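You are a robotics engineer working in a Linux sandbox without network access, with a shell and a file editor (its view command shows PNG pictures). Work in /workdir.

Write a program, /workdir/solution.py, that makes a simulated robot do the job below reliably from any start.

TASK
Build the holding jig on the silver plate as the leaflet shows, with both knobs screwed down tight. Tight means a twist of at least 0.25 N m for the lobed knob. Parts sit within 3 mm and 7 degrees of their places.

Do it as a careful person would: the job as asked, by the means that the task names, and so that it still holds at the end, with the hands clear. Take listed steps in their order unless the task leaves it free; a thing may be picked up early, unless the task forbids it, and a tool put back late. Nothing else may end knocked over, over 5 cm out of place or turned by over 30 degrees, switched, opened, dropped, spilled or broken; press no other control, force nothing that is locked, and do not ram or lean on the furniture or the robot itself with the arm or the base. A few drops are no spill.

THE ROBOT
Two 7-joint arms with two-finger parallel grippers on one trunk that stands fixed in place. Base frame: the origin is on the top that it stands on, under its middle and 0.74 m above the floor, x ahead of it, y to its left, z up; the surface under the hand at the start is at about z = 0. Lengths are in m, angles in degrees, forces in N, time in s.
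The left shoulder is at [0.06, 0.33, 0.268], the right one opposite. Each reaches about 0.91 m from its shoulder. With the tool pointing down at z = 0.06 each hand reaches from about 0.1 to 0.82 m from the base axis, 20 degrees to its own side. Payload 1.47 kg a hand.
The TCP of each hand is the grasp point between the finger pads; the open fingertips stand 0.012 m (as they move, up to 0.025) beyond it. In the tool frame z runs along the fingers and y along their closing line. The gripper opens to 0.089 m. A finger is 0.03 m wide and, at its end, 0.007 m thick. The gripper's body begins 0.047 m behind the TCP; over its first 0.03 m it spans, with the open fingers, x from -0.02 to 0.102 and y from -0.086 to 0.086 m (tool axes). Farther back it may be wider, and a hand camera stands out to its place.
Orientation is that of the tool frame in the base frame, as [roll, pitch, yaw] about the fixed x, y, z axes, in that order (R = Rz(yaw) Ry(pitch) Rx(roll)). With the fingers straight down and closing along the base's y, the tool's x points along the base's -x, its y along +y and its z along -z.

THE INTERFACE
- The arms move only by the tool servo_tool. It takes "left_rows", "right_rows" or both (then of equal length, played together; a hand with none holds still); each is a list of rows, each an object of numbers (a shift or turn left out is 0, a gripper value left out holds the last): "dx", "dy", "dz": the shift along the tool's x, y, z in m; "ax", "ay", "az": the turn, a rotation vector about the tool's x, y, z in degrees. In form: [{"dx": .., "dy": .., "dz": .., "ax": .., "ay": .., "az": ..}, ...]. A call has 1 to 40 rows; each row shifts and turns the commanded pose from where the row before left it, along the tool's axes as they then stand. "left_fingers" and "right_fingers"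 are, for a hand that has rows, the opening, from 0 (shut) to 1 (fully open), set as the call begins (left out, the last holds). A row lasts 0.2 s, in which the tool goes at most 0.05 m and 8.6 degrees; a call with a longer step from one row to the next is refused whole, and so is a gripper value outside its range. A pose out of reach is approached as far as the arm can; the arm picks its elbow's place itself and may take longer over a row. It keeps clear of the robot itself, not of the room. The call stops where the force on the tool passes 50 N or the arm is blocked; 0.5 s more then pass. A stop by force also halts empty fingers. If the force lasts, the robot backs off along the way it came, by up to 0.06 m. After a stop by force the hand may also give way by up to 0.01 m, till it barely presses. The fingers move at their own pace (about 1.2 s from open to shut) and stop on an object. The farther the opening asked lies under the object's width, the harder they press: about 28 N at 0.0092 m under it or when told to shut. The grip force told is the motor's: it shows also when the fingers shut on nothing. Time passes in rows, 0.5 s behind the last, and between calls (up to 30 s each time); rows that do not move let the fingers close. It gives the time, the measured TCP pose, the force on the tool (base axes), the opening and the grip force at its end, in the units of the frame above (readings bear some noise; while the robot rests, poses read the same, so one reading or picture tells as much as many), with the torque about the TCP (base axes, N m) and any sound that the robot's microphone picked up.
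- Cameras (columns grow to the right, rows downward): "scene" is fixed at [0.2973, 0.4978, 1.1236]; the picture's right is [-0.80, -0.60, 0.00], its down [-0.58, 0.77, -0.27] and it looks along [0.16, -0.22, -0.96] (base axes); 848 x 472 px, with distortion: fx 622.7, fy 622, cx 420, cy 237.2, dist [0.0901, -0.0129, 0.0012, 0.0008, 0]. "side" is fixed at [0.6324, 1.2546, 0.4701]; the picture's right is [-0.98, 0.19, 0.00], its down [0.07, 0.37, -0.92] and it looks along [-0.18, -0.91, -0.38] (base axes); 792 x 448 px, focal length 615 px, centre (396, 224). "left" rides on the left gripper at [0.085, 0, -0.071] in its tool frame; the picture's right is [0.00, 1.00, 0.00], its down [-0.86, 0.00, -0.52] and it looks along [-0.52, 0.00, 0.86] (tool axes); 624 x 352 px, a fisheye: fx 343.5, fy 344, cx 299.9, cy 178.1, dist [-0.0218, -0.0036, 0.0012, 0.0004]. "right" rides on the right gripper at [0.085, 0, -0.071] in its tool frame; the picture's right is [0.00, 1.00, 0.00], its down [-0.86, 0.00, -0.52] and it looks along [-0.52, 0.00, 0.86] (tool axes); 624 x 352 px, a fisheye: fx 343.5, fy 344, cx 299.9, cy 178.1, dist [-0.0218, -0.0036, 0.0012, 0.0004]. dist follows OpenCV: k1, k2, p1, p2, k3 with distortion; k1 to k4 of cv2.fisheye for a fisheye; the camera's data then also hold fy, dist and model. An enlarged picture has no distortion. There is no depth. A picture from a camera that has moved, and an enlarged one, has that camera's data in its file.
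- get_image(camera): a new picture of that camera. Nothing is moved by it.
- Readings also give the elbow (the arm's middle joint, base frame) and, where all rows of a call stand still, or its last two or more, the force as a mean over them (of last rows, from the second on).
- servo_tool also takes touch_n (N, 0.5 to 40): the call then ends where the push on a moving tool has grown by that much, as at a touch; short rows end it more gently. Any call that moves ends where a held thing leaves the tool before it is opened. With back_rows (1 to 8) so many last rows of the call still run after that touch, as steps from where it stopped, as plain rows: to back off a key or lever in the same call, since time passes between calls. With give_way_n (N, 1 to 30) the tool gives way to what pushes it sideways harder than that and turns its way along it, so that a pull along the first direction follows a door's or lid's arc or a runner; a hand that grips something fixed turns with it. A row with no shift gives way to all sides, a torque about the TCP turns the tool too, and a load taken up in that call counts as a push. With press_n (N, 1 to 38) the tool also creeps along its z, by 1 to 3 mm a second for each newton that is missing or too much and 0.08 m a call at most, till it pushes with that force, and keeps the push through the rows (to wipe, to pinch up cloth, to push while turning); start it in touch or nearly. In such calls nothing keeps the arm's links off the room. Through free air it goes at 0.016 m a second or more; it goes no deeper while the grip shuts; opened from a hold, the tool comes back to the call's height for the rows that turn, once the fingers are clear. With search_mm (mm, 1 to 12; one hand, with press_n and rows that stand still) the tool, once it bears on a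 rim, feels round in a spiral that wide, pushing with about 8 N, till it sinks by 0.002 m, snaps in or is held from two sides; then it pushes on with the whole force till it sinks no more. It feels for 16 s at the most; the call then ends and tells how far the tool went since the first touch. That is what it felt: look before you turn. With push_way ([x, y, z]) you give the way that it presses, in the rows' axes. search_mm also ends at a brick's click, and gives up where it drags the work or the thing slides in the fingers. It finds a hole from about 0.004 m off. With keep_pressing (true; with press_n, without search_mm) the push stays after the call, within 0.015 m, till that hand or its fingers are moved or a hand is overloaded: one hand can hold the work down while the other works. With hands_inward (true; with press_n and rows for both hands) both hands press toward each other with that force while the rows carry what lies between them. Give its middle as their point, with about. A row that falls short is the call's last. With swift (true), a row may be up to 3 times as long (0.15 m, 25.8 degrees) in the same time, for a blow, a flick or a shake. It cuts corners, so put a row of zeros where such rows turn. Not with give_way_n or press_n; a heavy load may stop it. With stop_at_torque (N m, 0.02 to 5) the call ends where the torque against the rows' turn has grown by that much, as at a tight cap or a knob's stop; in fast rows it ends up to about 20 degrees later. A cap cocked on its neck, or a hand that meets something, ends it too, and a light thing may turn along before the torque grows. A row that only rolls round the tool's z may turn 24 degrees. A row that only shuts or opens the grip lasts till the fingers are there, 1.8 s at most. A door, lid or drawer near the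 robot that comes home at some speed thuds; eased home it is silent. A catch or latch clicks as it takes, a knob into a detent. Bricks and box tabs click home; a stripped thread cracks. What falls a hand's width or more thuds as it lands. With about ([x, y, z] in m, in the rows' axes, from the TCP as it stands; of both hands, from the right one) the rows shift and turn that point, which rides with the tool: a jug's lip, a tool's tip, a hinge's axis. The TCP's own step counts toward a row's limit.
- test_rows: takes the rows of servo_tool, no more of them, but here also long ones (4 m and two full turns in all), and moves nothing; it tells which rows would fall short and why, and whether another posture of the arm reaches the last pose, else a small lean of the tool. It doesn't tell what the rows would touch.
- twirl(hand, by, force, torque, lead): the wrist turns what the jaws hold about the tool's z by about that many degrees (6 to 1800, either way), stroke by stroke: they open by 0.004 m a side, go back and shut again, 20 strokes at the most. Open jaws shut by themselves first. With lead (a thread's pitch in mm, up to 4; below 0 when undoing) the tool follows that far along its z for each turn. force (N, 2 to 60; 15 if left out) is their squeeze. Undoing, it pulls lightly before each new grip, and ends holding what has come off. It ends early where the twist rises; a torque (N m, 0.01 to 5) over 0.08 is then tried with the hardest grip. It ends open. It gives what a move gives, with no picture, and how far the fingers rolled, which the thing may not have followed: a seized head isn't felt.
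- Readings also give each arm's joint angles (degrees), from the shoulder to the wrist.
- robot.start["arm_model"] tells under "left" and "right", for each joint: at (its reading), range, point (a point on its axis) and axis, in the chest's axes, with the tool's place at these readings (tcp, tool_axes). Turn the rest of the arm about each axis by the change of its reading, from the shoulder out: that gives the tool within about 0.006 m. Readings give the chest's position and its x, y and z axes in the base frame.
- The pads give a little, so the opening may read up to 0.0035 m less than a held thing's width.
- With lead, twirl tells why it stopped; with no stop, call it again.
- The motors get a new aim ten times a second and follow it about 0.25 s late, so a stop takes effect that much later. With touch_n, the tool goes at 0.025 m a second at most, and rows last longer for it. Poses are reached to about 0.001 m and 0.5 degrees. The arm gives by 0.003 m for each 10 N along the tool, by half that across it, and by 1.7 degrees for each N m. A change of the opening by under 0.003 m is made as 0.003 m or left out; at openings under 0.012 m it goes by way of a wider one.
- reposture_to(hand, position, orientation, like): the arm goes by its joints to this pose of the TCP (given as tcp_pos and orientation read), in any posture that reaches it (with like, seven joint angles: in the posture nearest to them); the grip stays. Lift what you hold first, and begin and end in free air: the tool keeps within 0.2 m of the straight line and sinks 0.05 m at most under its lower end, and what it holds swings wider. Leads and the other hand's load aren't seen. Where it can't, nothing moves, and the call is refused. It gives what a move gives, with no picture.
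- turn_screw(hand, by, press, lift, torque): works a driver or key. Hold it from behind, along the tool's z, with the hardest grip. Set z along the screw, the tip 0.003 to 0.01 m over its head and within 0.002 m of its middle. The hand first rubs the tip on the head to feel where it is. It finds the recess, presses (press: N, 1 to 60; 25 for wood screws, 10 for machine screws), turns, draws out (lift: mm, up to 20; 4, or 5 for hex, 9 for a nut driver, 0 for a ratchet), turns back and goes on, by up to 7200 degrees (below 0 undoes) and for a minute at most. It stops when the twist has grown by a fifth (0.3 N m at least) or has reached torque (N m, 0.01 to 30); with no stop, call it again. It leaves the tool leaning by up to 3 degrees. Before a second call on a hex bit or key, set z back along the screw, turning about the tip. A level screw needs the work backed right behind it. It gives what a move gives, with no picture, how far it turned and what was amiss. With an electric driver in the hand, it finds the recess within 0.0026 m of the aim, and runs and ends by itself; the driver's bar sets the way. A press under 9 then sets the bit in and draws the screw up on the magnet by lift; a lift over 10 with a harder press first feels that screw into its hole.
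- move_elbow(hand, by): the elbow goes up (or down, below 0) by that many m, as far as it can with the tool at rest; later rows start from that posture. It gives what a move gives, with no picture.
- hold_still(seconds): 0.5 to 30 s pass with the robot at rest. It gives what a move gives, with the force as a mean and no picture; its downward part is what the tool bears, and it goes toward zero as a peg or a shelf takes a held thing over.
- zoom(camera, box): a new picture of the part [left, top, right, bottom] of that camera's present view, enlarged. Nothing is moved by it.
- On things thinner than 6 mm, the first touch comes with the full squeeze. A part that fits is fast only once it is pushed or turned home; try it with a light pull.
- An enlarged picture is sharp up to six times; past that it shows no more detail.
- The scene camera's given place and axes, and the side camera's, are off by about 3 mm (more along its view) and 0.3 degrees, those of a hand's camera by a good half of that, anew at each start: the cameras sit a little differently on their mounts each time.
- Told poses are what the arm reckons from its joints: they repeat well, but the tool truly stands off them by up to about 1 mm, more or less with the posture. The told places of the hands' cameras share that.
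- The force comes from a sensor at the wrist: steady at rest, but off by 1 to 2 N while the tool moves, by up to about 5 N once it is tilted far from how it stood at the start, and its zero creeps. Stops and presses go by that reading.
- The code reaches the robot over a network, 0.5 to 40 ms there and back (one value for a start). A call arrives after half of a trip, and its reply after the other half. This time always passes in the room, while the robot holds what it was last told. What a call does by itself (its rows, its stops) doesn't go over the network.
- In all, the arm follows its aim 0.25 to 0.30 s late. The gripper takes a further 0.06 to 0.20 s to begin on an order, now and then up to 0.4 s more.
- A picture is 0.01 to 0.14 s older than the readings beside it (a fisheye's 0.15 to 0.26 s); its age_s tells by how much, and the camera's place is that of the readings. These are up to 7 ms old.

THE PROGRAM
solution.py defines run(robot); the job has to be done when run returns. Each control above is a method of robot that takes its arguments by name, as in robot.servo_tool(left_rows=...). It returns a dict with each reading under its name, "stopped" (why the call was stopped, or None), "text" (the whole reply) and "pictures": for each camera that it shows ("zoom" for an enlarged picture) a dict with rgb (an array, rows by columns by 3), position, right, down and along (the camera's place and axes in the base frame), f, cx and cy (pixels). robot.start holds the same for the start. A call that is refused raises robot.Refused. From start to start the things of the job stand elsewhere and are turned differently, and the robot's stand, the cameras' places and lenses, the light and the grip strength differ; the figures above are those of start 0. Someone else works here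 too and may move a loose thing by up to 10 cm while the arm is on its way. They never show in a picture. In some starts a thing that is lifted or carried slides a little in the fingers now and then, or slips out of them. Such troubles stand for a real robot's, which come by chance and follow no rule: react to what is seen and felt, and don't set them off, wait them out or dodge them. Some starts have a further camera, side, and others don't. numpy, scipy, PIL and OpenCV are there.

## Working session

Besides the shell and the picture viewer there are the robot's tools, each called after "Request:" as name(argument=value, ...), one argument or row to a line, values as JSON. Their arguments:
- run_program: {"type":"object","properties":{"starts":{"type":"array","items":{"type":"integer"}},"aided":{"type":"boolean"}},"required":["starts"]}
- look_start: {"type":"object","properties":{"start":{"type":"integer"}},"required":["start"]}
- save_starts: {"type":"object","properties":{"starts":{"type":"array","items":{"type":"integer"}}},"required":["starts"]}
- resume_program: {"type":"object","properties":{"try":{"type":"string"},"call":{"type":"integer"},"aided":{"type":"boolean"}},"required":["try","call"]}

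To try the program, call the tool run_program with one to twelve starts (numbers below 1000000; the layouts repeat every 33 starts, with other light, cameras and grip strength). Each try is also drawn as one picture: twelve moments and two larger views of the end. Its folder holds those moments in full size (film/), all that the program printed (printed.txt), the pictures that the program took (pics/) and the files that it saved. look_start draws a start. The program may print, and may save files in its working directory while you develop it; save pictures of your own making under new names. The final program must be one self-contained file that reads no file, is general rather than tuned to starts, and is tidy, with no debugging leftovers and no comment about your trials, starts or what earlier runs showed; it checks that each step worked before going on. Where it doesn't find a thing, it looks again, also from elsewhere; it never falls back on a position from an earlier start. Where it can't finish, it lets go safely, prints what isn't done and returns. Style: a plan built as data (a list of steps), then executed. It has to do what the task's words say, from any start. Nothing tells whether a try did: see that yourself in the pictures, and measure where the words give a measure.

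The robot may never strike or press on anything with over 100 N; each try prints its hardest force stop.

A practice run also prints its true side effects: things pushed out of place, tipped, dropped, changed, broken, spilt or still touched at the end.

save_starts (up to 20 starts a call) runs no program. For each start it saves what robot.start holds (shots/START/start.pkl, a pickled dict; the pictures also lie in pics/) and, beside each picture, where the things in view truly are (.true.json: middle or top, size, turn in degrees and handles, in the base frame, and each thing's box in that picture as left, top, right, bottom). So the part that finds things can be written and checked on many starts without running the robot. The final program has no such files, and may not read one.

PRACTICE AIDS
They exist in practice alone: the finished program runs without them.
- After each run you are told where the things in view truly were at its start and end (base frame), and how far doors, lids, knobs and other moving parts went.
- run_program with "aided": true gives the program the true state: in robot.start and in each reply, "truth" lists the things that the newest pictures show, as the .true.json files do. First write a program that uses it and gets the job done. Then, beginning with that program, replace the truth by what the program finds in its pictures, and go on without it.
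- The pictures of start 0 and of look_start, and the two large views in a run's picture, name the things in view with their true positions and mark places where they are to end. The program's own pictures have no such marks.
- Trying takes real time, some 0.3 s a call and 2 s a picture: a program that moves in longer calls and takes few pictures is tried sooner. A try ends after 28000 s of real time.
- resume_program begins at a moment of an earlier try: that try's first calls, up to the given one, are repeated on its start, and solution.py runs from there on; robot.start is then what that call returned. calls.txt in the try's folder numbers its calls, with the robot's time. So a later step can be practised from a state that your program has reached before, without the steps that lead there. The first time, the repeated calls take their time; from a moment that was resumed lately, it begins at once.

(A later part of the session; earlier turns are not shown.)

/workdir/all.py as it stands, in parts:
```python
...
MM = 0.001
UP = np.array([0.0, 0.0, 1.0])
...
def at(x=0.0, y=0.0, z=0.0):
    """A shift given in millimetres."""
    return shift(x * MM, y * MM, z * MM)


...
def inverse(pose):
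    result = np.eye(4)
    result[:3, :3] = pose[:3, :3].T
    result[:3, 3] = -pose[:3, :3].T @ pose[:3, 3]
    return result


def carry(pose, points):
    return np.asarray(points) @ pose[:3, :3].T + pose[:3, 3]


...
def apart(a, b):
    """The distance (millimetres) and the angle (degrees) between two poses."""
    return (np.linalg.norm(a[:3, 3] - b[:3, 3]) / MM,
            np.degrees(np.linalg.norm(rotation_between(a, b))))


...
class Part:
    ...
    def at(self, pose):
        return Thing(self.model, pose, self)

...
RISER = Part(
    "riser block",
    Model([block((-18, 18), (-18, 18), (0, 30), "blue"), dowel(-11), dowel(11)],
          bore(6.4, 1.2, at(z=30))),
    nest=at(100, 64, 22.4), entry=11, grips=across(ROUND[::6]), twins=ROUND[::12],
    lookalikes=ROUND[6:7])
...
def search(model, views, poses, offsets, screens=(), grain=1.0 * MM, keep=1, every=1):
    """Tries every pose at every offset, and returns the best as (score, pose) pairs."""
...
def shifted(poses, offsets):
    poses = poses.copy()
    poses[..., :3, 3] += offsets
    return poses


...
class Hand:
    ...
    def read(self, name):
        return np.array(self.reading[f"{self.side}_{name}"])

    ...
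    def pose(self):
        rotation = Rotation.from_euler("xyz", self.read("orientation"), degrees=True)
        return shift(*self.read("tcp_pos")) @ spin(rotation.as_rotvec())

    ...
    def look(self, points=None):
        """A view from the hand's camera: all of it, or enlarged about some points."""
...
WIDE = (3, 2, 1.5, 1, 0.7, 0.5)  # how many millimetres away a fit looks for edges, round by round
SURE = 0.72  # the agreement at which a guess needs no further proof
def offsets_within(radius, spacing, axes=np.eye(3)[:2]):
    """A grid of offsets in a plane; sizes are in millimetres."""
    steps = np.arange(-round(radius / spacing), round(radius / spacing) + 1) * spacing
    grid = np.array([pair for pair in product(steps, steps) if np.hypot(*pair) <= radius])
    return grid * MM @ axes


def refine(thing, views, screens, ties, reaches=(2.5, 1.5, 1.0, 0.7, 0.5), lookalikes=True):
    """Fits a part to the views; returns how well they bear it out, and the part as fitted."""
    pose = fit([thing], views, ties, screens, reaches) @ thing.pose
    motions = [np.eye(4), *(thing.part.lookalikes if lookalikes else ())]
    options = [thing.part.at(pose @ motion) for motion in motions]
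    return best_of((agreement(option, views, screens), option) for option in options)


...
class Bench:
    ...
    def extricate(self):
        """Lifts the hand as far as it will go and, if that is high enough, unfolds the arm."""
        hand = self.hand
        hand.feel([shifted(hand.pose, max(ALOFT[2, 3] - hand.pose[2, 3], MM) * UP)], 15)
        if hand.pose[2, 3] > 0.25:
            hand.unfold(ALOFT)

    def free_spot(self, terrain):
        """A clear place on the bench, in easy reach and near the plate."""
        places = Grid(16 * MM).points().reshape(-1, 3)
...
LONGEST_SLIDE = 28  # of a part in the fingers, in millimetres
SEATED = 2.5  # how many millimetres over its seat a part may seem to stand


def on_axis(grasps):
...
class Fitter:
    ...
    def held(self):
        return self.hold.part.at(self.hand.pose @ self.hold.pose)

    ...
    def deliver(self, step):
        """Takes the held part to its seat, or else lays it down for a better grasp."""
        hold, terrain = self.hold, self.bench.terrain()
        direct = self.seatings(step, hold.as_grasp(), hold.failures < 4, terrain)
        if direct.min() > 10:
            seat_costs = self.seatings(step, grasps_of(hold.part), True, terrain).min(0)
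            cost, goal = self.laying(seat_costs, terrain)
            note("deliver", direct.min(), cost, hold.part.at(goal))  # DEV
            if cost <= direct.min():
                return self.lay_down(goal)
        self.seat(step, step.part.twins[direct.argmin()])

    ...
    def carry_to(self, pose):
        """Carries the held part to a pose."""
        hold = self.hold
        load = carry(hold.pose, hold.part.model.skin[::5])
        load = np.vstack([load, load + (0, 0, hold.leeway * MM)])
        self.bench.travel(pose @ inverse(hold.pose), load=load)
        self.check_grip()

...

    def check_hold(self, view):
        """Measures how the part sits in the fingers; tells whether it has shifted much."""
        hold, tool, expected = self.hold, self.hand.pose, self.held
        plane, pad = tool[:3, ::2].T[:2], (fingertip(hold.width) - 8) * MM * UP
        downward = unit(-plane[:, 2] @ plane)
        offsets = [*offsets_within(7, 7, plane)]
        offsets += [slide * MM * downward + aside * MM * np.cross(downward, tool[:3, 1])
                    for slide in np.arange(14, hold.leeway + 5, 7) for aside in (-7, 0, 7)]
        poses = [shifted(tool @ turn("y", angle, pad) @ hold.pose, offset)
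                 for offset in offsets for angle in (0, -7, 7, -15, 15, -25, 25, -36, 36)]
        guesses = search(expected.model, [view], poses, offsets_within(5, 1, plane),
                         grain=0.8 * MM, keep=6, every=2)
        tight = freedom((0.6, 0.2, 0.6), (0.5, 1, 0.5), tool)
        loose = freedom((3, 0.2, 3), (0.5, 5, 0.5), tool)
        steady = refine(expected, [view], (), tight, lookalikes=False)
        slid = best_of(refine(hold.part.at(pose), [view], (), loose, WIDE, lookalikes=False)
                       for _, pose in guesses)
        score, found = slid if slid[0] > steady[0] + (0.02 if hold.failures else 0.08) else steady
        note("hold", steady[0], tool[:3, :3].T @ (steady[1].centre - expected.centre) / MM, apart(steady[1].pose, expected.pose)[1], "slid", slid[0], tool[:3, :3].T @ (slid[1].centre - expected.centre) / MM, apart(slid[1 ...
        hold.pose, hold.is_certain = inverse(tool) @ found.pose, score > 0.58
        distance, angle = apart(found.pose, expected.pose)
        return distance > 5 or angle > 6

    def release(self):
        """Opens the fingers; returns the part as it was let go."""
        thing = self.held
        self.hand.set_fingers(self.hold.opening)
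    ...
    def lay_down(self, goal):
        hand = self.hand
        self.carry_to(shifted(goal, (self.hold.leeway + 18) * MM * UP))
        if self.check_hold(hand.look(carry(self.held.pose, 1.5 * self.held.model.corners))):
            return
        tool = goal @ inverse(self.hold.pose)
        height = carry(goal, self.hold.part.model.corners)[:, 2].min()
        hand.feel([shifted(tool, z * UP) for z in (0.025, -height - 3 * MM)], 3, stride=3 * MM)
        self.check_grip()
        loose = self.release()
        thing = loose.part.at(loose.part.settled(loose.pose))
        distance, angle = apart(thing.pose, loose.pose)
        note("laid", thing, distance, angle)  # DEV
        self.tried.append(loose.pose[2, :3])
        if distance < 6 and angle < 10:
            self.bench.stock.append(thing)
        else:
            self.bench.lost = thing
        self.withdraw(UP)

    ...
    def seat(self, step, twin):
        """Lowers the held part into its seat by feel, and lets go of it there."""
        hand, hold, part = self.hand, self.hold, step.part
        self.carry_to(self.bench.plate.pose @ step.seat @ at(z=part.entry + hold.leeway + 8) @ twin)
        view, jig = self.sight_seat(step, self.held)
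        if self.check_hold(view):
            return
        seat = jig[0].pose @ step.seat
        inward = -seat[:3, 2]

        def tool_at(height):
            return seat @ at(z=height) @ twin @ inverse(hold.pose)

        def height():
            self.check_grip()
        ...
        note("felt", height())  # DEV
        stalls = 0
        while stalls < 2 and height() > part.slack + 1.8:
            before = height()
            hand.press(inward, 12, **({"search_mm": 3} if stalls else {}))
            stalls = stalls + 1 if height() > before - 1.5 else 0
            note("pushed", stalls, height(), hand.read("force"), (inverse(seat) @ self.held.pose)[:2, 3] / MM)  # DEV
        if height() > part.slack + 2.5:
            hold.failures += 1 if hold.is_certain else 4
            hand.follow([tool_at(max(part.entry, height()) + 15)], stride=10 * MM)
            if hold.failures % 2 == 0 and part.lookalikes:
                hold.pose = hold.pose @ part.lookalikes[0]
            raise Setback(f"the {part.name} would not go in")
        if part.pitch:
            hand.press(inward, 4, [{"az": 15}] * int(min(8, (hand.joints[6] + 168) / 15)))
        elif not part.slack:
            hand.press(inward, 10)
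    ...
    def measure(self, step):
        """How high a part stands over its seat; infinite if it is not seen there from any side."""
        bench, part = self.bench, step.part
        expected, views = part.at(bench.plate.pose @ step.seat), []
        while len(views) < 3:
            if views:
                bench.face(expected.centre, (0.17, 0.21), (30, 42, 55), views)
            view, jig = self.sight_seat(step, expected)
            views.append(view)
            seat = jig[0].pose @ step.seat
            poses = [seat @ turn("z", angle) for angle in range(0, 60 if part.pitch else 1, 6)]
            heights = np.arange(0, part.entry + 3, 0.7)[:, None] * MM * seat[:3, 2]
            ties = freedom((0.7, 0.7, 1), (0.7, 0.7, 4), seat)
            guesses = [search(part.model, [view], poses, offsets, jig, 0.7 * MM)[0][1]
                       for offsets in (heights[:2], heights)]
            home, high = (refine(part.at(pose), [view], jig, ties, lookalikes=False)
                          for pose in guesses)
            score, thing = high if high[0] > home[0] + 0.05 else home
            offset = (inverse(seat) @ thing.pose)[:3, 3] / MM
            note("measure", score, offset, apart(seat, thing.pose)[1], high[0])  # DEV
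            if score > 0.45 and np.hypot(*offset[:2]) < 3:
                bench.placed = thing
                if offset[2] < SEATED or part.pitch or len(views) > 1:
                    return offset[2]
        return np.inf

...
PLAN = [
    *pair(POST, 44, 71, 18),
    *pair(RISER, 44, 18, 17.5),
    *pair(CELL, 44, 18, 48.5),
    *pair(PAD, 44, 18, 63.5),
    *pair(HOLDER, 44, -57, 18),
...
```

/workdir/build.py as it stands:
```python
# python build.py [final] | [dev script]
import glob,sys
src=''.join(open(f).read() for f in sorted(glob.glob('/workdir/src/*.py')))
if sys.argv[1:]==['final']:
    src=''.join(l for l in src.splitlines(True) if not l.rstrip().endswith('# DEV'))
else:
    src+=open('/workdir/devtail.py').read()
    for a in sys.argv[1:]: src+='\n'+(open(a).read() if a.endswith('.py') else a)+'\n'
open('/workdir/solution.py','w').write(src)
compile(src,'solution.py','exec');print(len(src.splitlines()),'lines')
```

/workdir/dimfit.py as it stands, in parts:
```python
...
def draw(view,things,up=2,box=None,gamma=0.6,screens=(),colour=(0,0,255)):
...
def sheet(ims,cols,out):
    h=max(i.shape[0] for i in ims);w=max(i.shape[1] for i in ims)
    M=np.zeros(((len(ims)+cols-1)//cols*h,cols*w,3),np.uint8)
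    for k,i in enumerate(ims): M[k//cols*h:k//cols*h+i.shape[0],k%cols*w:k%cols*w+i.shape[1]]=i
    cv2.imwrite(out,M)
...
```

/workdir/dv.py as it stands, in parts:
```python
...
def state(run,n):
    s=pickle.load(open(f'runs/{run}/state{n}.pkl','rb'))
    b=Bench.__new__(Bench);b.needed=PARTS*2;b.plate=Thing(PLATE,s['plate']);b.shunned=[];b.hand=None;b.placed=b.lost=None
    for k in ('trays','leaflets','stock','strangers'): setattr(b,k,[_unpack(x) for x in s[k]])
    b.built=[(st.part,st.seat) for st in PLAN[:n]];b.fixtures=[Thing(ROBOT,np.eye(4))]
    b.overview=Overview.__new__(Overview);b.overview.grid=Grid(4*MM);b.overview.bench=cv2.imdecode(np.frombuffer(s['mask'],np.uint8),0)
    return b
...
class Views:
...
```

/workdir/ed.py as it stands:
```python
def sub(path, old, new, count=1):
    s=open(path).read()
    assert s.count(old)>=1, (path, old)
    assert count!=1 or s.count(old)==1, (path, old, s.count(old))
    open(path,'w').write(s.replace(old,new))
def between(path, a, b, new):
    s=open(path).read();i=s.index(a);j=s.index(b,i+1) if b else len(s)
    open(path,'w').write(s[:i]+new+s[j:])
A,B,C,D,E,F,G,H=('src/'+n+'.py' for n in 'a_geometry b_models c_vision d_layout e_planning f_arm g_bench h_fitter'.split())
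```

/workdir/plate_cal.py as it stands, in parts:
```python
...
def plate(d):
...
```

```bash
cd /workdir && sed -n 1,200p dimfit.py | awk '/^def yaw/,0' | cut -c1-220; cat src/c_vision.py
```

```text
def yaw(T): return np.degrees(np.arctan2(T[1,0],T[0,0]))
def toolpose(s):
    T=shift(*s['tcp']);T[:3,:3]=s['R'];return T
def draw(view,things,up=2,box=None,gamma=0.6,screens=(),colour=(0,0,255)):
    im=(255*(view.picture['rgb'][...,::-1]/255.)**gamma).astype(np.uint8)
    if box is None:
        P=np.vstack([view.project(carry(t.pose,t.model.corners)) for t in things]);c=(P.min(0)+P.max(0))/2;h=(P.max(0)-P.min(0)).max()/2*1.15
        box=(c[0]-h,c[1]-h,c[0]+h,c[1]+h)
    size=up if up>20 else int((box[2]-box[0])*up);k=size/(box[2]-box[0])
    M=np.array([[k,0,(0.5-box[0])*k-0.5],[0,k,(0.5-box[1])*k-0.5]])
    im=cv2.warpAffine(im,M,(size,int((box[3]-box[1])*k)),flags=cv2.INTER_CUBIC)
    for t in things:
        e=visible_edges(t.model,t.pose,view,[o for o in things if o is not t]+list(screens))
        for p,o,w in zip((e.pixels-box[:2])*k-0.5,e.outline,e.weights):
            cv2.circle(im,(int(p[0]*16),int(p[1]*16)),14,colour if o else (0,255,0),-1,cv2.LINE_AA,4)
    return im
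def sheet(ims,cols,out):
    h=max(i.shape[0] for i in ims);w=max(i.shape[1] for i in ims)
    M=np.zeros(((len(ims)+cols-1)//cols*h,cols*w,3),np.uint8)
    for k,i in enumerate(ims): M[k//cols*h:k//cols*h+i.shape[0],k%cols*w:k%cols*w+i.shape[1]]=i
    cv2.imwrite(out,M)
def P6(x): return nudge(np.eye(4),np.zeros(3),np.r_[np.asarray(x[:3])*MM,np.radians(x[3:])])
def bundle(build,D,free,obs,nuis,reaches=(1.5,1,.7,.5,.4),verbose=True,dprior=2.0):
    """obs: list of (view, posefn(x)->pose of model relative to the view's given camera); nuis: sigma vector"""
    D=dict(D);D0=dict(D);x=np.zeros(len(nuis));nuis=np.array(nuis,float)
    for reach in reaches:
        M=build(D);meas=[]
        for v,fn in obs:
            e=visible_edges(M,fn(x),v);off,cl=find_edges(v,e,reach*MM)
            meas.append((M.seg[0][e.index],e.pixels+off[:,None]*e.normals,e.weights*cl,v.pixels_per_metre(e.points.mean(0))*MM if len(off) else 1))
        def res(M,x):
            out=[]
            for (v,fn),(k,pix,w,dens) in zip(obs,meas):
                T=fn(x);a=carry(T,M.seg[1][k]);b=carry(T,M.seg[2][k])
                if v.picture.get('model')=='fisheye':
                    ts=np.linspace(0,1,21);c=v.project(a[:,None]+ts[None,:,None]*(b-a)[:,None]);j=np.linalg.norm((c[:,1:]+c[:,:-1])/2-pix[:,None],axis=2).argmin(1);r=np.arange(len(j));a,b=c[r,j],c[r,j+1]
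                else: a,b=v.project(a),v.project(b)
                t=unit(b-a);out.append(((pix-a)[:,0]*t[:,1]-(pix-a)[:,1]*t[:,0])/dens)
            return np.concatenate(out)
        w=np.concatenate([m[2] for m in meas]);r0=res(M,x);J=[]
        for k in free: J.append((res(build({**D,k:D[k]+.02}),x)-r0)/.02)
        for i in range(len(x)):
            y=x.copy();y[i]+=.01;J.append((res(M,y)-r0)/.01)
        J=np.array(J).T;pr=np.r_[np.full(len(free),dprior),nuis]**-2.;cur=np.r_[[D[k]-D0[k] for k in free],x];st=np.zeros(len(cur))
        for it in range(8):
            W=w/(1+((r0+J@st)/(.35*reach))**2)**2/.3**2
            H=J.T*W@J+np.diag(pr);st=np.linalg.solve(H,-J.T*W@r0-pr*cur)
        for k,s in zip(free,st):D[k]+=s
        x=x+st[len(free):]
    sd=np.sqrt(np.diag(np.linalg.inv(H)))
    if verbose: print(' '.join(f'{k}={D[k]:.2f}({s:.2f})' for k,s in zip(free,sd)),'rms %.3f'%np.sqrt(np.sum(W*(r0+J@st)**2)/W.sum()))
    return D,x
def seen_by(v,X): 
    "motion of the world that stands for camera error X (in camera axes)"
    return v.pose@inverse(X)@inverse(v.pose)

# ---------------------------------------------------------------------------------------------
# Pictures, and fitting models to them
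# ---------------------------------------------------------------------------------------------

class Camera:
    """Where a camera stands (x right, y down, z along its view) and how its lens draws."""

    def __init__(self, picture, pose=None):
        if pose is None:
            axes = np.column_stack([picture[key] for key in ("right", "down", "along")])
            pose = shift(*picture["position"])
            pose[:3, :3] = Rotation.from_matrix(axes).as_matrix()
        self.pose = pose
        self.picture = picture
        self.focal = np.array([picture["f"], picture.get("fy", picture["f"])], float)
        self.middle = np.array([picture["cx"], picture["cy"]], float)
        self.size = np.array(picture["rgb"].shape[1::-1])

    @property
    def eye(self):
        return self.pose[:3, 3]

    def project(self, points):
        local = (np.asarray(points) - self.eye) @ self.pose[:3, :3]
        lens = self.picture.get("model")
        if lens == "fisheye":
            off_axis = np.hypot(local[..., 0], local[..., 1]) + 1e-12
            angle = np.arctan2(off_axis, local[..., 2])
            bent = angle * np.polyval([*self.picture["dist"][::-1], 1], np.minimum(angle, 1.3) ** 2)
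            return local[..., :2] * (bent / off_axis)[..., None] * self.focal + self.middle
        flat = local[..., :2] / np.maximum(local[..., 2:], 1e-3)
        if lens is not None:
            k1, k2, p1, p2, k3 = self.picture["dist"]
            x, y = flat[..., 0], flat[..., 1]
            r2 = np.minimum(x * x + y * y, 2.0)
            gain = 1 + r2 * (k1 + r2 * (k2 + r2 * k3))
            flat = np.stack([x * gain + 2 * p1 * x * y + p2 * (r2 + 2 * x * x),
                             y * gain + p1 * (r2 + 2 * y * y) + 2 * p2 * x * y], axis=-1)
        return flat * self.focal + self.middle

    def shows(self, pixels, border=2):
        return np.all((pixels > border) & (pixels < self.size - border), axis=-1)

    def pixels_per_metre(self, point):
        return self.focal[0] / np.linalg.norm(point - self.eye)


def sample(image, pixels):
    """Image values at pixel places (a grid of them), zero outside."""
    grid = (pixels - 0.5).astype(np.float32)
    return cv2.remap(image, grid[..., 0], grid[..., 1], cv2.INTER_LINEAR)


def ramp(values, low, high):
    return np.clip((values - low) / (high - low), 0.0, 1.0)


def blueness(rgb):
    return ramp((rgb[..., 2] - rgb[..., 0]) / (rgb[..., 2] + rgb[..., 0] + 12), 0.10, 0.26)


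DIRECTIONS = 8
COLOUR_MAPS = {"blue": DIRECTIONS, "black": DIRECTIONS + 2, "pale": DIRECTIONS + 4}


class View(Camera):
    """A picture, with the things that were in front of the camera when it was taken."""

    def __init__(self, picture, pose=None, screens=()):
        super().__init__(picture, pose)
        self.screens = list(screens)
        self.rgb = picture["rgb"].astype(np.float32)
        self.level = max(float(np.percentile(self.rgb.mean(2), 70)), 30.0)
        self.tone = np.log(self.rgb / self.level + 0.2)

    @cached_property
    def half_maps(self):
        return self.maps(0.5)

    def maps(self, scale):
        """Shrunken maps of edges by direction, then of each colour and its absence."""
        def shrunk(image):
            return cv2.resize(image, None, fx=scale, fy=scale, interpolation=cv2.INTER_AREA)

        tone, rgb = cv2.GaussianBlur(shrunk(self.tone), (0, 0), 0.6), shrunk(self.rgb)
        gx, gy = (cv2.Sobel(tone, cv2.CV_32F, *order, scale=0.125) for order in ((1, 0), (0, 1)))
        strength = np.sqrt(np.mean(gx * gx + gy * gy, axis=2)) + 1e-6
        layers = []
        for angle in np.arange(DIRECTIONS) * np.pi / DIRECTIONS:
            across = np.sqrt(np.mean((gx * np.cos(angle) + gy * np.sin(angle)) ** 2, axis=2))
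            edge = (across / strength) ** 6 * strength / (strength + 0.05)
            layers.append(cv2.GaussianBlur(edge.astype(np.float32), (0, 0), 0.7))
        blue = blueness(rgb)
        black = ramp(rgb.mean(2) / self.level, 0.62, 0.42) * (1 - blue)
        pale = 1 - np.maximum(blue, black)
        return np.array(layers + [blue, 1 - blue, black, 1 - black, pale, 1 - pale], np.float32)


@dataclass
class Edges:
    """The edge points of a model that a view shows."""
    index: np.ndarray
    points: np.ndarray
    pixels: np.ndarray
    normals: np.ndarray
    outline: np.ndarray
    weights: np.ndarray


def visible_edges(model, pose, view, screens=(), every=1):
    eye = carry(inverse(pose), view.eye)
    rays = eye - model.points
    left, right = (np.einsum("ij,ij->i", rays, n) > 0 for n in (model.left, model.right))
    index = np.flatnonzero((left != right) | (left & (model.is_crease | model.is_rim)))[::every]
    points = carry(pose, model.points[index])
    index = index[view.shows(view.project(points), 4) & ((points[:, 2] > 1.5 * MM) | model.small)]
    starts = model.points[index] + 2 * MM * unit(rays[index]) * model.is_rim[index, None]
    index = index[~model.hides(starts, rays[index], owner=model.owner[index])]
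    for screen in (*view.screens, *screens) if len(index) else ():
        index = index[~screen.hides(carry(pose, model.points[index]), view.eye)]
    local = model.points[index]
    outward = unit(np.cross(model.tangents[index], rays[index]))
    outward *= np.where(np.einsum("ij,ij->i", outward, model.left[index] + model.right[index]) < 0,
                        -1.0, 1.0)[:, None]
    beside = local + 1.2 * MM * outward
    outline = (left != right)[index] & ~model.hides(beside, eye - beside, first=-1.0)
    points = carry(pose, local)
    pixels = view.project(points)
    along = unit(view.project(carry(pose, local + 0.1 * MM * model.tangents[index])) - pixels)
    normals = along[:, ::-1] * (1, -1)
    normals *= np.where(np.sum(normals * (view.project(carry(pose, beside)) - pixels), 1) < 0,
                        -1.0, 1.0)[:, None]
    foreshortened = np.linalg.norm(np.cross(model.tangents[index], unit(rays[index])), axis=1)
    weights = np.where(outline, 1.0, np.where(model.is_rim[index], 0.8, 0.4))
    return Edges(index, points, pixels, normals, outline,
                 weights * model.share[index] * foreshortened)


def template(model, edges, pixels_per_mm):
    """Pixel places, map numbers and weights that say what a model looks like in a view."""
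    angle = np.arctan2(edges.normals[:, 1], edges.normals[:, 0])
    places, layers = [edges.pixels], [np.round(angle / np.pi * DIRECTIONS).astype(int) % DIRECTIONS]
    weights = [edges.weights]
    colours = np.array([solid.colour for solid in model.solids] + [""])
    colours = colours[np.minimum(model.owner[edges.index], len(model.solids))]
    for colour, layer in COLOUR_MAPS.items():
        chosen = edges.outline & (colours == colour)
        sides = ((-1.5, 0), (-4.0, 0), (2.0, 1)) if colour != "pale" else ((-2.0, 0),)
        for reach, absent in sides:
            places.append(edges.pixels[chosen] + edges.normals[chosen] * reach * pixels_per_mm)
            layers.append(np.full(chosen.sum(), layer + absent))
            weights.append(edges.weights[chosen] * (0.5 if absent else 0.25))
    return np.vstack(places), np.concatenate(layers), np.concatenate(weights)


def search(model, views, poses, offsets, screens=(), grain=1.0 * MM, keep=1, every=1):
    """Tries every pose at every offset, and returns the best as (score, pose) pairs."""
    scores = np.zeros((len(poses), len(offsets)))
    totals = np.zeros(len(poses))
    centre = carry(poses[0], model.centre)
    for view in views:
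        density = view.pixels_per_metre(centre)
        scale = min(1.0, 1.0 / (density * grain))
        moves = (view.project(centre + offsets) - view.project(centre)) * scale
        moves, back = np.unique(np.round(moves).astype(int), axis=0, return_inverse=True)
        pad = int(np.abs(moves).max() + 5 * MM * density * scale) + 2
        maps = np.pad(view.maps(scale), ((0, 0), (pad, pad), (pad, pad)))
        _, height, width = maps.shape
        steps = moves[:, 1] * width + moves[:, 0]
        for i, pose in enumerate(poses):
            edges = visible_edges(model, pose, view, screens, every)
            places, layers, weights = template(model, edges, density * MM)
            column, row = (np.floor(places * scale).astype(int) + pad).T
            cells = (layers * height + row) * width + column
            scores[i] += (maps.ravel()[steps[:, None] + cells] @ weights)[back.ravel()]
            totals[i] += weights.sum()
    scores /= totals[:, None] + 8.0 / every
    best = scores.argmax(1)
    order = np.argsort(-scores.max(1))[:keep]
    return [(scores[i, best[i]], shift(*offsets[best[i]]) @ poses[i]) for i in order]


def find_edges(view, edges, reach):
    """For each edge point: how far off (pixels) the picture's edge lies, and how clear it is."""
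    if not len(edges.pixels):
        return np.zeros(0), np.zeros(0)
    density = view.pixels_per_metre(edges.points.mean(0))
    step = max(0.5, reach * density / 10)
    offsets = np.arange(-14, 15) * step
    across = edges.pixels[:, None] + offsets[None, :, None] * edges.normals[:, None]
    along = edges.normals[:, None, ::-1] * (1, -1) * max(1.0, 0.3 * MM * density)
    profile = np.mean([sample(view.rgb, across + k * along) for k in (-1.5, -0.5, 0.5, 1.5)], 0)
    profile = cv2.GaussianBlur(profile, (7, 1), max(0.7, 0.8 / step))
    change = profile[:, 4:] - profile[:, :-4]
    slope = np.linalg.norm(change, axis=2)
    contrast = np.sqrt(np.mean((change / (profile[:, 2:-2] + 0.2 * view.level)) ** 2, axis=2))
    contrast *= view.shows(across[:, 2:-2], 2 + 2 * step)
    before, middle, after = slope[:, :-2], slope[:, 1:-1], slope[:, 2:]
    contrast = contrast[:, 1:-1] * ((middle >= before) & (middle > after))
    offsets = offsets[3:-3]
    best = (np.sqrt(contrast) * np.exp(-0.5 * (offsets / (6 * step)) ** 2)).argmax(1)
    rows = np.arange(len(best))
    a, b, c = before[rows, best], middle[rows, best], after[rows, best]
    fine = np.clip((a - c) / (2 * np.minimum(a - 2 * b + c, -1e-6)), -0.5, 0.5)
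    return offsets[best] + fine * step, ramp(contrast[rows, best], 0.04, 0.2)


def freedom(millimetres, degrees, frame=np.eye(4)):
    """How firmly a fit is tied to its first guess, from the leeway along a frame's axes."""
    leeway = np.r_[np.multiply(millimetres, MM), np.radians(degrees)]
    axes = np.kron(np.eye(2), frame[:3, :3])
    return axes @ np.diag(leeway ** -2.0) @ axes.T


def level(millimetres, degrees):
    """Ties for a thing that stands on a level surface."""
    return freedom((millimetres, millimetres, 0.3), (0.05, 0.05, degrees))


def fit(things, views, ties, screens=(), reaches=(2.5, 1.5, 1.0, 0.7, 0.5)):
    """Moves things, as one rigid body, onto the edges in the views; returns that motion."""
    pivot = np.mean([thing.centre for thing in things], axis=0)
    state = np.zeros(6)
    for reach in reaches:
        rows, misses, weights = [], [], []
        motion = nudge(np.eye(4), pivot, state)
        moved = [thing.moved(motion) for thing in things]
        for view, thing in product(views, moved):
            others = [other for other in moved if other is not thing]
            edges = visible_edges(thing.model, thing.pose, view, (*screens, *others))
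            offsets, clarity = find_edges(view, edges, reach * MM)
            slopes = np.column_stack([
                np.sum((view.project(edges.points + 1e-5 * axis) - edges.pixels) * edges.normals, 1)
                for axis in np.eye(3)]) / 1e-5
            density = np.linalg.norm(slopes, axis=1)
            slopes /= density[:, None]
            rows.append(np.c_[slopes, np.cross(edges.points - pivot - state[:3], slopes)])
            misses.append(offsets / density)
            weights.append(edges.weights * clarity)
        rows, misses, weights = np.vstack(rows), np.concatenate(misses), np.concatenate(weights)
        weights *= 30 * len(views) / max(weights.sum(), 30 * len(views)) / (0.2 * MM) ** 2
        step = np.zeros(6)
        for _ in range(5):
            doubt = 1 + ((misses - rows @ step) / (0.35 * reach * MM)) ** 2
            weighted = rows.T * (weights / doubt ** 2)
            step = np.linalg.solve(weighted @ rows + ties, weighted @ misses - ties @ state)
        state += step
    return nudge(np.eye(4), pivot, state)


def agreement(thing, views, screens=(), tolerance=0.45):
    """The share of a thing's edges and colours that the views bear out, from 0 to 1."""
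    found = total = 0.0
    for view in views:
        edges = visible_edges(thing.model, thing.pose, view, screens)
        density = view.pixels_per_metre(thing.centre)
        offsets, clarity = find_edges(view, edges, 2.2 * tolerance * MM)
        close = np.exp(-0.5 * (offsets / max(tolerance * MM * density, 0.7)) ** 2)
        places, layers, weights = template(thing.model, edges, density * MM)
        count = len(offsets)
        cells = np.clip(places[count:] * 0.5, 0, view.size // 2 - 1).astype(int)
        colours = view.half_maps[layers[count:], cells[:, 1], cells[:, 0]]
        found += weights @ np.r_[close * clarity, colours]
        total += weights.sum()
    return found / (total + 8.0)
```

```bash
cd /workdir && cat > t.py <<'E'
exec(open('dv.py').read())
V=Views('027_start136');b=state('027_start136',2)
seat=RISER.at(b.plate.pose@PLAN[2].seat)
ims=[]
for i in (23,24,25,27,28,30):
    v=V[i];ims.append(draw(v,[seat] if i in(25,28,30,27) else [seat],up=480,box=(0,0,*v.size)))
    print(i,[ (t.get('name'),t.get('middle')) for t in (v.truth or []) if 'riser' in t.get('name','')][:2])
sheet(ims,3,'v/a.png')
E
python t.py; grep -n "" runs/027_start136/moves.txt | awk -F'[: ]' '$2>222 && $2<284' | cut -c1-330
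```

```text
23 [('riser block', None), ('riser block', None)]
24 [('riser block', None), ('riser block', None)]
25 [('riser block', None), ('riser block', None)]
27 [('riser block', None), ('riser block', None)]
28 [('riser block', None), ('riser block', None)]
30 [('riser block', None), ('riser block', None)]
45:222.6 servo_tool {'touch_n': 6, 'left_rows': 14} -> [0.6929, 0.3412, 0.0464] F[-0.2, 0.0, 0.9] M[-0.07, -0.02, 0.0] gap45.7 q[5, 40, -2, 94, -26, 42, -92] left joints allow a turn about the tool's z of: [90.0, -310.0]
46:224.0 servo_tool {'left_fingers': 0.0, 'left_rows': 2} -> [0.693, 0.3411, 0.0467] F[-0.2, -0.1, 1.0] M[-0.06, -0.07, 0.0] gap36.0 q[5, 40, -2, 94, -26, 42, -92] left joints allow a turn about the tool's z of: [90.0, -310.0]
47:225.9 servo_tool {'left_rows': 7} -> [0.6934, 0.3412, 0.0819] F[-0.1, -0.1, -0.2] M[-0.04, -0.02, 0.0] gap36.0 q[5, 36, -1, 94, -26, 45, -93] left joints allow a turn about the tool's z of: [90.0, -310.0]
48:231.2 servo_tool {'left_rows': 23} -> [0.4726, 0.3115, 0.0917] F[0.1, -0.3, -0.3] M[0.01, -0.02, 0.02] gap36.0 q[12, 13, -4, 124, -13, 60, -29] left joints allow a turn about the tool's z of: [150.0, -210.0]
49:234.3 servo_tool {'left_rows': 11} -> [0.4813, 0.3023, 0.0988] F[0.5, 0.9, -0.3] M[-0.19, -0.06, 0.2] gap36.0 q[21, 38, -5, 93, -20, 97, -24] left joints allow a turn about the tool's z of: [170.0, -260.0]
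50:237.0 servo_tool {'touch_n': 5, 'left_rows': 11} -> [0.4834, 0.3019, 0.0766] F[-0.1, 0.8, 1.5] M[-0.17, -0.08, 0.15] gap36.0 q[21, 41, -5, 92, -20, 96, -23] left joints allow a turn about the tool's z of: [170.0, -260.0] | stopped in row 9 (left hand): the force on the tool changed by as much as was asked; the commanded pose 
51:237.9 servo_tool {'press_n': 12, 'push_way': [0.8, -0.0, 0.61], 'left_rows': 2} -> [0.4835, 0.3019, 0.0766] F[-1.0, 0.6, 10.9] M[-0.14, 0.03, 0.16] gap36.0 q[21, 41, -5, 92, -20, 96, -23] left joints allow a turn about the tool's z of: [170.0, -260.0]
52:239.0 servo_tool {'touch_n': 1, 'left_rows': 4} -> [0.4834, 0.3019, 0.0766] F[-0.4, 1.1, 1.6] M[-0.2, -0.11, 0.18] gap36.0 q[21, 41, -5, 92, -20, 95, -23] left joints allow a turn about the tool's z of: [170.0, -260.0] | stopped in row 3 (left hand): the force on the tool changed by as much as was asked; the commanded pose no
53:256.1 servo_tool {'press_n': 12, 'push_way': [0.8, -0.0, 0.61], 'search_mm': 3, 'left_rows': 2} -> [0.4834, 0.3032, 0.0728] F[-0.4, 1.0, 9.1] M[-0.13, -0.01, 0.18] gap36.0 q[20, 42, -5, 91, -19, 96, -22] left joints allow a turn about the tool's z of: [170.0, -260.0] | the left tool went since the first touch: [-0.0002, 0.001
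54:257.1 servo_tool {'touch_n': 1, 'left_rows': 4} -> [0.4832, 0.3032, 0.0727] F[0.2, 0.9, 3.8] M[-0.17, -0.18, 0.12] gap36.0 q[20, 41, -5, 91, -19, 96, -22] left joints allow a turn about the tool's z of: [170.0, -260.0] | stopped in row 2 (left hand): the force on the tool changed by as much as was asked; the commanded pose no
55:258.0 servo_tool {'press_n': 12, 'push_way': [0.8, -0.0, 0.6], 'left_rows': 2} -> [0.4832, 0.3031, 0.0727] F[-1.1, 0.3, 10.8] M[-0.07, 0.07, 0.16] gap36.0 q[20, 42, -5, 91, -20, 96, -22] left joints allow a turn about the tool's z of: [170.0, -260.0]
56:259.1 servo_tool {'touch_n': 1, 'left_rows': 4} -> [0.4829, 0.3032, 0.0724] F[0.1, 0.6, 1.7] M[-0.1, -0.05, 0.13] gap36.0 q[20, 41, -5, 92, -20, 95, -22] left joints allow a turn about the tool's z of: [170.0, -260.0] | stopped in row 3 (left hand): the force on the tool changed by as much as was asked; the commanded pose now
57:276.2 servo_tool {'press_n': 12, 'push_way': [0.8, -0.0, 0.6], 'search_mm': 3, 'left_rows': 2} -> [0.4807, 0.302, 0.0708] F[2.7, -0.2, 7.6] M[-0.16, -0.04, 0.18] gap36.0 q[20, 41, -5, 92, -19, 95, -21] left joints allow a turn about the tool's z of: [170.0, -260.0] | the left tool went since the first touch: [-0.0021, -0.0014
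58:277.1 servo_tool {'touch_n': 1, 'left_rows': 4} -> [0.4798, 0.302, 0.0707] F[0.1, 1.0, 3.2] M[-0.19, -0.08, 0.2] gap36.0 q[20, 41, -5, 92, -19, 95, -21] left joints allow a turn about the tool's z of: [170.0, -260.0] | stopped in row 2 (left hand): the force on the tool changed by as much as was asked; the commanded pose now 
59:278.0 servo_tool {'press_n': 10, 'push_way': [0.8, -0.0, 0.6], 'left_rows': 2} -> [0.4797, 0.3018, 0.0707] F[-1.6, 0.6, 7.7] M[-0.12, -0.06, 0.22] gap36.0 q[20, 41, -5, 92, -20, 95, -22] left joints allow a turn about the tool's z of: [170.0, -260.0]
60:279.0 servo_tool {'touch_n': 1, 'left_rows': 4} -> [0.4796, 0.302, 0.0707] F[0.4, 1.2, 1.7] M[-0.17, -0.08, 0.2] gap36.0 q[20, 41, -5, 92, -20, 95, -22] left joints allow a turn about the tool's z of: [170.0, -260.0] | stopped in row 2 (left hand): the force on the tool changed by as much as was asked; the commanded pose now 
61:280.1 servo_tool {'left_fingers': 0.52, 'left_rows': 2} -> [0.4796, 0.302, 0.0707] F[0.4, 1.0, 0.8] M[-0.2, -0.04, 0.21] gap45.7 q[20, 41, -5, 92, -20, 95, -22] left joints allow a turn about the tool's z of: [170.0, -260.0]
62:282.1 servo_tool {'left_rows': 7} -> [0.4792, 0.3024, 0.1309] F[0.0, 1.2, 0.5] M[-0.18, -0.05, 0.18] gap45.7 q[21, 35, -5, 92, -20, 101, -24] left joints allow a turn about the tool's z of: [160.0, -260.0]
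```

View /workdir/v/a.png

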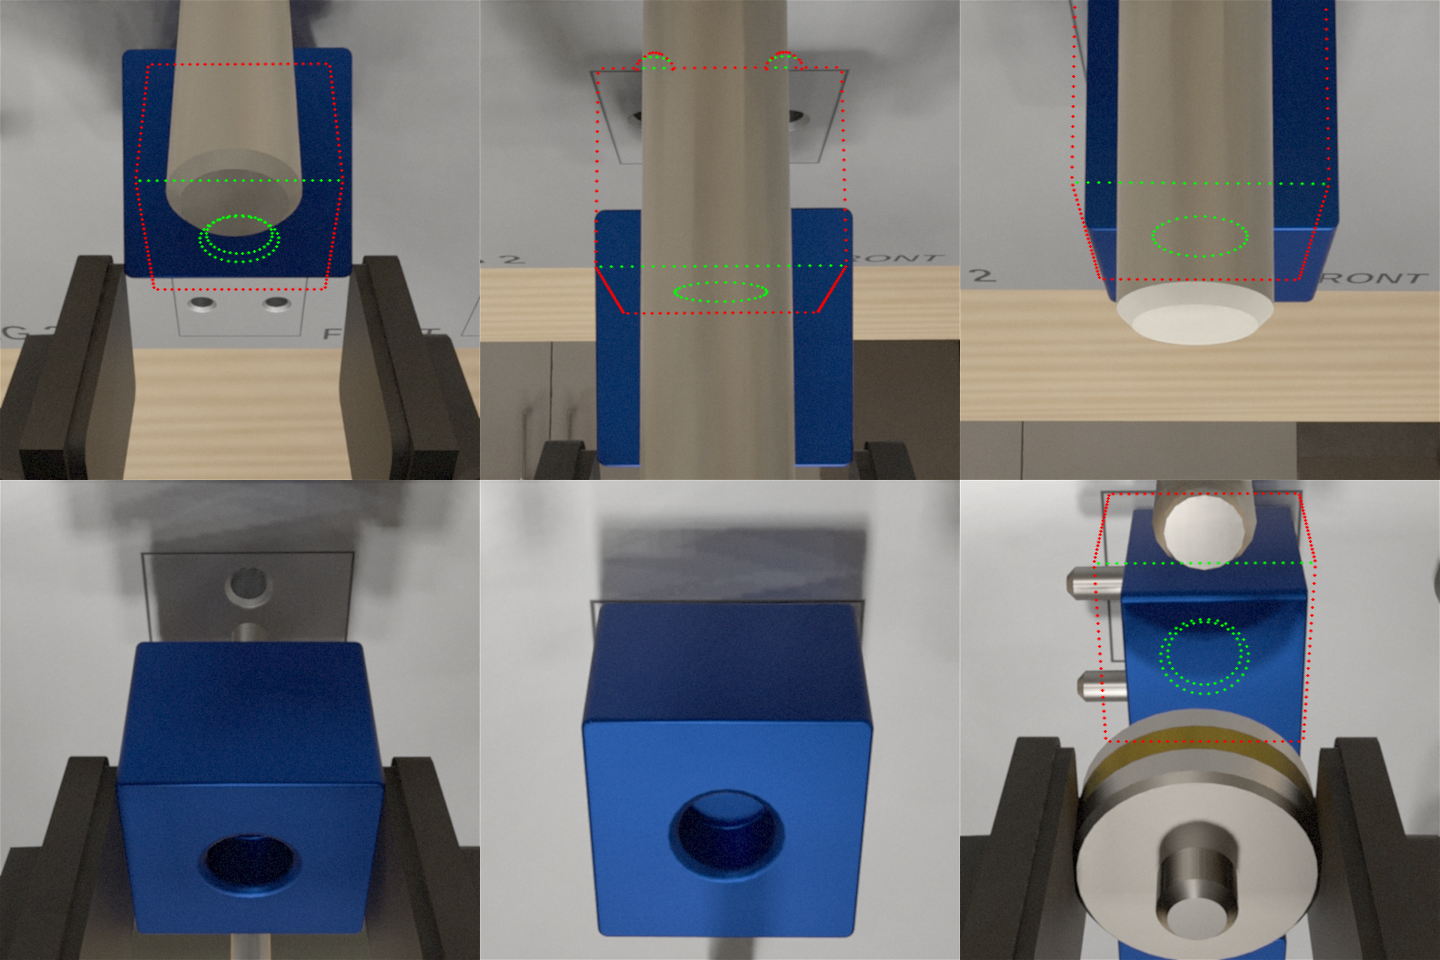

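```bash
cd /workdir && cat > t.py <<'E'
import glob,re,collections,numpy as np
M=collections.defaultdict(list);S=[];H=collections.defaultdict(list)
for f in sorted(glob.glob('runs/01[89]_start*/log.txt')+glob.glob('runs/02*_start*/log.txt')):
    L=open(f).read().splitlines();name=None
    for i,l in enumerate(L):
        m=re.search(r'=== STEP \d+ \w+ (.*)',l)
        if m: name=m.group(1)
        m=re.search(r'#(\d+) measure ([\d.]+) \((\S+) (\S+) (\S+)\) (\S+)',l)
        if m: M[name].append((float(m.group(2)),f[5:].split('/')[0]+'#'+m.group(1),float(m.group(5))))
        m=re.search(r'#(\d+) hold (\S+) \((.*?)\) (\S+) slid (\S+) \((.*?)\) (\S+)',l)
        if m:
            a,b=float(m.group(2)),float(m.group(5));d=np.linalg.norm(list(map(float,m.group(6).split())));an=float(m.group(7))
            if b>a+0.08 and (d>5 or an>6):
                nx=[x for x in L[i+1:i+16] if re.search('hold |SETBACK|measure|laid',x)][:3]
                S.append('%s#%s %s %.2f>%.2f d%.0f a%.0f | '%(f[5:].split('/')[0],m.group(1),name[:9],a,b,d,an)+' ; '.join(re.sub(r'\(.*?\)|\[.*?\]','',x.split(' ',2)[2])[:34] for x in nx))
            else: H[name].append(max(a,b) if b>a+0.08 else a)
for n,v in M.items():
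    s=np.array([x[0] for x in v]);print(n,len(v),'measure',np.percentile(s,[0,5,25,50]).round(2),[(x[0],x[1]) for x in sorted(v)[:3]],'| hold',np.percentile(H[n],[0,5,25,50]).round(2))
print('\n'.join(S))
E
python t.py | cut -c1-210
```

```text
stop post 97 measure [0.44 0.62 0.69 0.71] [(0.44, '018_start69#25'), (0.55, '026_start86#23'), (0.57, '026_start20#24')] | hold [0.46 0.57 0.62 0.65]
riser block 96 measure [0.61 0.89 0.91 0.92] [(0.61, '027_start136#25'), (0.86, '018_start72#24'), (0.87, '019_start138#23')] | hold [0.51 0.71 0.76 0.84]
load cell 96 measure [0.54 0.78 0.83 0.85] [(0.54, '018_start73#43'), (0.74, '019_start137#44'), (0.76, '026_start88#33')] | hold [0.43 0.73 0.78 0.81]
rest pad 94 measure [0.79 0.83 0.85 0.87] [(0.79, '019_start112#35'), (0.82, '018_start73#49'), (0.82, '018_start75#48')] | hold [0.64 0.69 0.71 0.73]
probe holder 92 measure [0.83 0.85 0.87 0.89] [(0.83, '018_start151#60'), (0.83, '027_start62#41'), (0.84, '018_start151#53')] | hold [0.68 0.77 0.83 0.85]
touch probe 92 measure [0.65 0.67 0.69 0.71] [(0.65, '019_start115#55'), (0.66, '027_start146#53'), (0.67, '019_start101#54')] | hold [0.72 0.75 0.76 0.77]
clamp tower 92 measure [0.74 0.8  0.85 0.89] [(0.74, '019_start112#52'), (0.77, '019_start116#63'), (0.77, '026_start20#66')] | hold [0.63 0.73 0.82 0.85]
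clamp arm 92 measure [0.46 0.71 0.77 0.8 ] [(0.46, '018_start74#67'), (0.66, '026_start54#68'), (0.68, '018_start75#76')] | hold [0.6  0.67 0.75 0.78]
brass washer 92 measure [0.72 0.76 0.79 0.8 ] [(0.72, '027_start141#77'), (0.73, '026_start55#86'), (0.74, '026_start86#86')] | hold [0.75 0.77 0.82 0.84]
lobed knob 185 measure [0.77 0.8  0.82 0.84] [(0.77, '027_start57#97'), (0.78, '026_start60#84'), (0.78, '027_start59#80')] | hold [0.67 0.71 0.76 0.77]
018_start71#60 clamp tow 0.79>0.89 d4 a6 | hold 0.88  0.10 slid 0.89  3.59 ; SETBACK clamp tower the clamp towe ; hold 0.88  0.11 slid 0.89  3.13
018_start72#65 clamp arm 0.58>0.74 d6 a9 | hold 0.76  0.36 slid 0.79  5.57 ; measure 0.78  0.35 0.78 ; hold 0.83  0.11 slid 0.84  1.02
018_start74#65 clamp arm 0.71>0.88 d3 a6 | hold 0.88  0.01 slid 0.88  0.03 ; measure 0.46  3.65 0.46
019_start111#66 clamp tow 0.54>0.89 d8 a1 | hold 0.88  0.16 slid 0.88  0.16 ; measure 0.87  0.75 0.86
019_start111#89 lobed kno 0.69>0.79 d5 a1 | hold 0.78  0.10 slid 0.79  0.08 ; laid lobed knob 2.08 0.82 ; hold 0.74  0.26 slid 0.74  0.74
019_start115#53 touch pro 0.44>0.74 d29 a1 | hold 0.76  0.18 slid 0.77  0.20 ; measure 0.65  0.94 0.65 ; SETBACK touch probe the move was s
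019_start138#82 lobed kno 0.32>0.75 d7 a2 | hold 0.80  0.43 slid 0.79  1.48 ; measure 0.84  0.43 0.84 ; measure 0.84  0.99 0.84
019_start99#59 probe hol 0.55>0.89 d5 a2 | hold 0.88  0.25 slid 0.88  0.20 ; measure 0.90  0.45 0.90 ; hold 0.91  0.92 slid 0.91  1.51
026_start20#84 lobed kno 0.65>0.75 d6 a1 | hold 0.76  0.06 slid 0.78  0.35 ; laid lobed knob 1.83 0.84 ; hold 0.67  0.55 slid 0.69  2.80
026_start53#84 lobed kno 0.51>0.71 d2 a34 | hold 0.76  0.45 slid 0.79  8.06 ; laid lobed knob 3.32 9.08 ; hold 0.27  0.33 slid 0.74  0.50
026_start58#67 clamp tow 0.77>0.87 d4 a8 | hold 0.87  0.16 slid 0.87  0.17 ; laid clamp tower 2.65 16.43 ; hold 0.89  0.79 slid 0.90  1.11
026_start60#66 clamp tow 0.43>0.77 d8 a4 | hold 0.78  0.29 slid 0.79  0.37 ; measure 0.84  0.35 0.84 ; hold 0.82  0.95 slid 0.81  0.36
026_start60#86 lobed kno 0.29>0.78 d3 a6 | hold 0.80  0.16 slid 0.79  0.27 ; laid lobed knob 1.86 1.27 ; hold 0.77  0.21 slid 0.79  0.45
026_start63#88 lobed kno 0.70>0.79 d5 a1 | hold 0.78  0.30 slid 0.80  0.14 ; laid lobed knob 1.74 0.90 ; hold 0.77  0.96 slid 0.78  0.36
027_start136#23 riser blo 0.33>0.70 d29 a32 | hold 0.51  0.10 slid 0.58  4.78 ; measure 0.61  3.45 0.61
027_start136#63 load cell 0.52>0.72 d4 a31 | hold 0.69  0.16 slid 0.83  29.59 ; hold 0.76  0.55 slid 0.70  29.94 ; laid load cell 1.58 6.04
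027_start136#64 load cell 0.69>0.83 d2 a30 | hold 0.76  0.55 slid 0.70  29.94 ; laid load cell 1.58 6.04
027_start143#68 clamp tow 0.34>0.86 d25 a3 | hold 0.88  0.21 slid 0.89  0.20 ; measure 0.89  0.73 0.89 ; hold 0.76  0.50 slid 0.76  0.50
027_start57#79 clamp arm 0.70>0.78 d5 a2 | hold 0.76  0.23 slid 0.79  1.34 ; measure 0.78  1.00 0.78
027_start62#28 load cell 0.44>0.59 d3 a12 | hold 0.59  0.16 slid 0.57  0.10 ; measure 0.85  0.17 0.85 ; hold 0.72  0.16 slid 0.72  0.31
027_start62#50 probe hol 0.73>0.83 d3 a9 | hold 0.83  0.14 slid 0.83  0.18 ; laid probe holder 2.32 11.79 ; hold 0.89  0.35 slid 0.89  0.36
```

```bash
cd /workdir && cat > e1.py <<'E'
from ed import *
sub(H,'''SEATED = 2.5  # how many millimetres over its seat a part may seem to stand
''','''SEATED = 2.5  # how many millimetres over its seat a part may seem to stand
SPENT = 4     # the failures after which a hold is given up and the part is looked at afresh
''')
sub(H,"hold.failures < 4, terrain)","hold.failures < SPENT, terrain)")
sub(H,"hold.failures += 1 if hold.is_certain else 4","hold.failures += 1 if hold.is_certain else SPENT")
sub(H,"    def check_hold(self, view):","    def check_hold(self, view, screens=()):")
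sub(H,'''offsets_within(5, 1, plane),
                         grain=0.8 * MM, keep=6, every=2)''','''offsets_within(5, 1, plane), screens,
                         grain=0.8 * MM, keep=6, every=2)''')
sub(H,"steady = refine(expected, [view], (), tight, lookalikes=False)","steady = refine(expected, [view], screens, tight, lookalikes=False)")
sub(H,"[view], (), loose, WIDE, lookalikes=False)","[view], screens, loose, WIDE, lookalikes=False)")
sub(H,'''        distance, angle = apart(found.pose, expected.pose)
        return distance > 5 or angle > 6
''','''        distance, angle = apart(found.pose, expected.pose)
        has_shifted = distance > 5 or angle > 6
        if angle > 20 or (has_shifted and not hold.is_certain):
            hold.failures += SPENT
        return has_shifted
''')
sub(H,'''        hand = self.hand
        self.carry_to(shifted(goal, (self.hold.leeway + 18) * MM * UP))
        if self.check_hold(hand.look(carry(self.held.pose, 1.5 * self.held.model.corners))):
            return
        tool = goal @ inverse(self.hold.pose)
        height = carry(goal, self.hold.part.model.corners)[:, 2].min()
''','''        hand, hold, corners = self.hand, self.hold, self.hold.part.model.corners
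        self.carry_to(shifted(goal, (hold.leeway + 18) * MM * UP))
        if hold.failures < 3 * SPENT:
            if self.check_hold(hand.look(carry(self.held.pose, 1.5 * corners))):
                return
        tool, height = goal @ inverse(hold.pose), carry(goal, corners)[:, 2].min()
''')
sub(H,"        if distance < 6 and angle < 10:\n","        if distance < 6 and angle < 10 and hold.failures < SPENT:\n")
sub(H,"        if self.check_hold(view):\n","        if self.check_hold(view, jig):\n")
sub(H,"        while len(views) < 3:\n","        for enough in (SURE, 0.6, 0.5):\n")
sub(H,"            if score > 0.45 and np.hypot(*offset[:2]) < 3:","            if score > enough and np.hypot(*offset[:2]) < 3:")
E
python e1.py && python build.py && python lint.py | tail -1; grep -h -A3 "measure 0.44" runs/018_start69/log.txt; grep -h -B1 -A1 "measure" runs/0[12]*_start*/log.txt | python -c "
import sys,re
L=[l for l in sys.stdin if 'measure' in l or 'STEP' in l or 'twirl' in l or l.startswith('--')]
" ; grep -n "^$" runs/027_start136/calls.txt | head -1; grep -n "277\.\|279\.0\|280\.1\|282\.1\|231\.2\|225\.9" runs/027_start136/calls.txt | cut -c1-120
```

```text
2457 lines
0 long lines 
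224 #25 measure 0.44 (-0.39 -0.36 0.01) 0.44 0.44
227 #26 sight (-0.17 0.53 -0.20) 0.60 0
227 #26 measure 0.80 (-0.40 -0.20 -0.04) 0.26 0.80
227 #26 === STEP 2 left riser block
72:72 225.9 s servo_tool
73:73 231.2 s servo_tool
74:74 231.2 s zoom
85:85 277.1 s servo_tool
87:87 279.0 s servo_tool
88:88 280.1 s servo_tool
89:89 282.1 s servo_tool
90:90 282.1 s zoom
```

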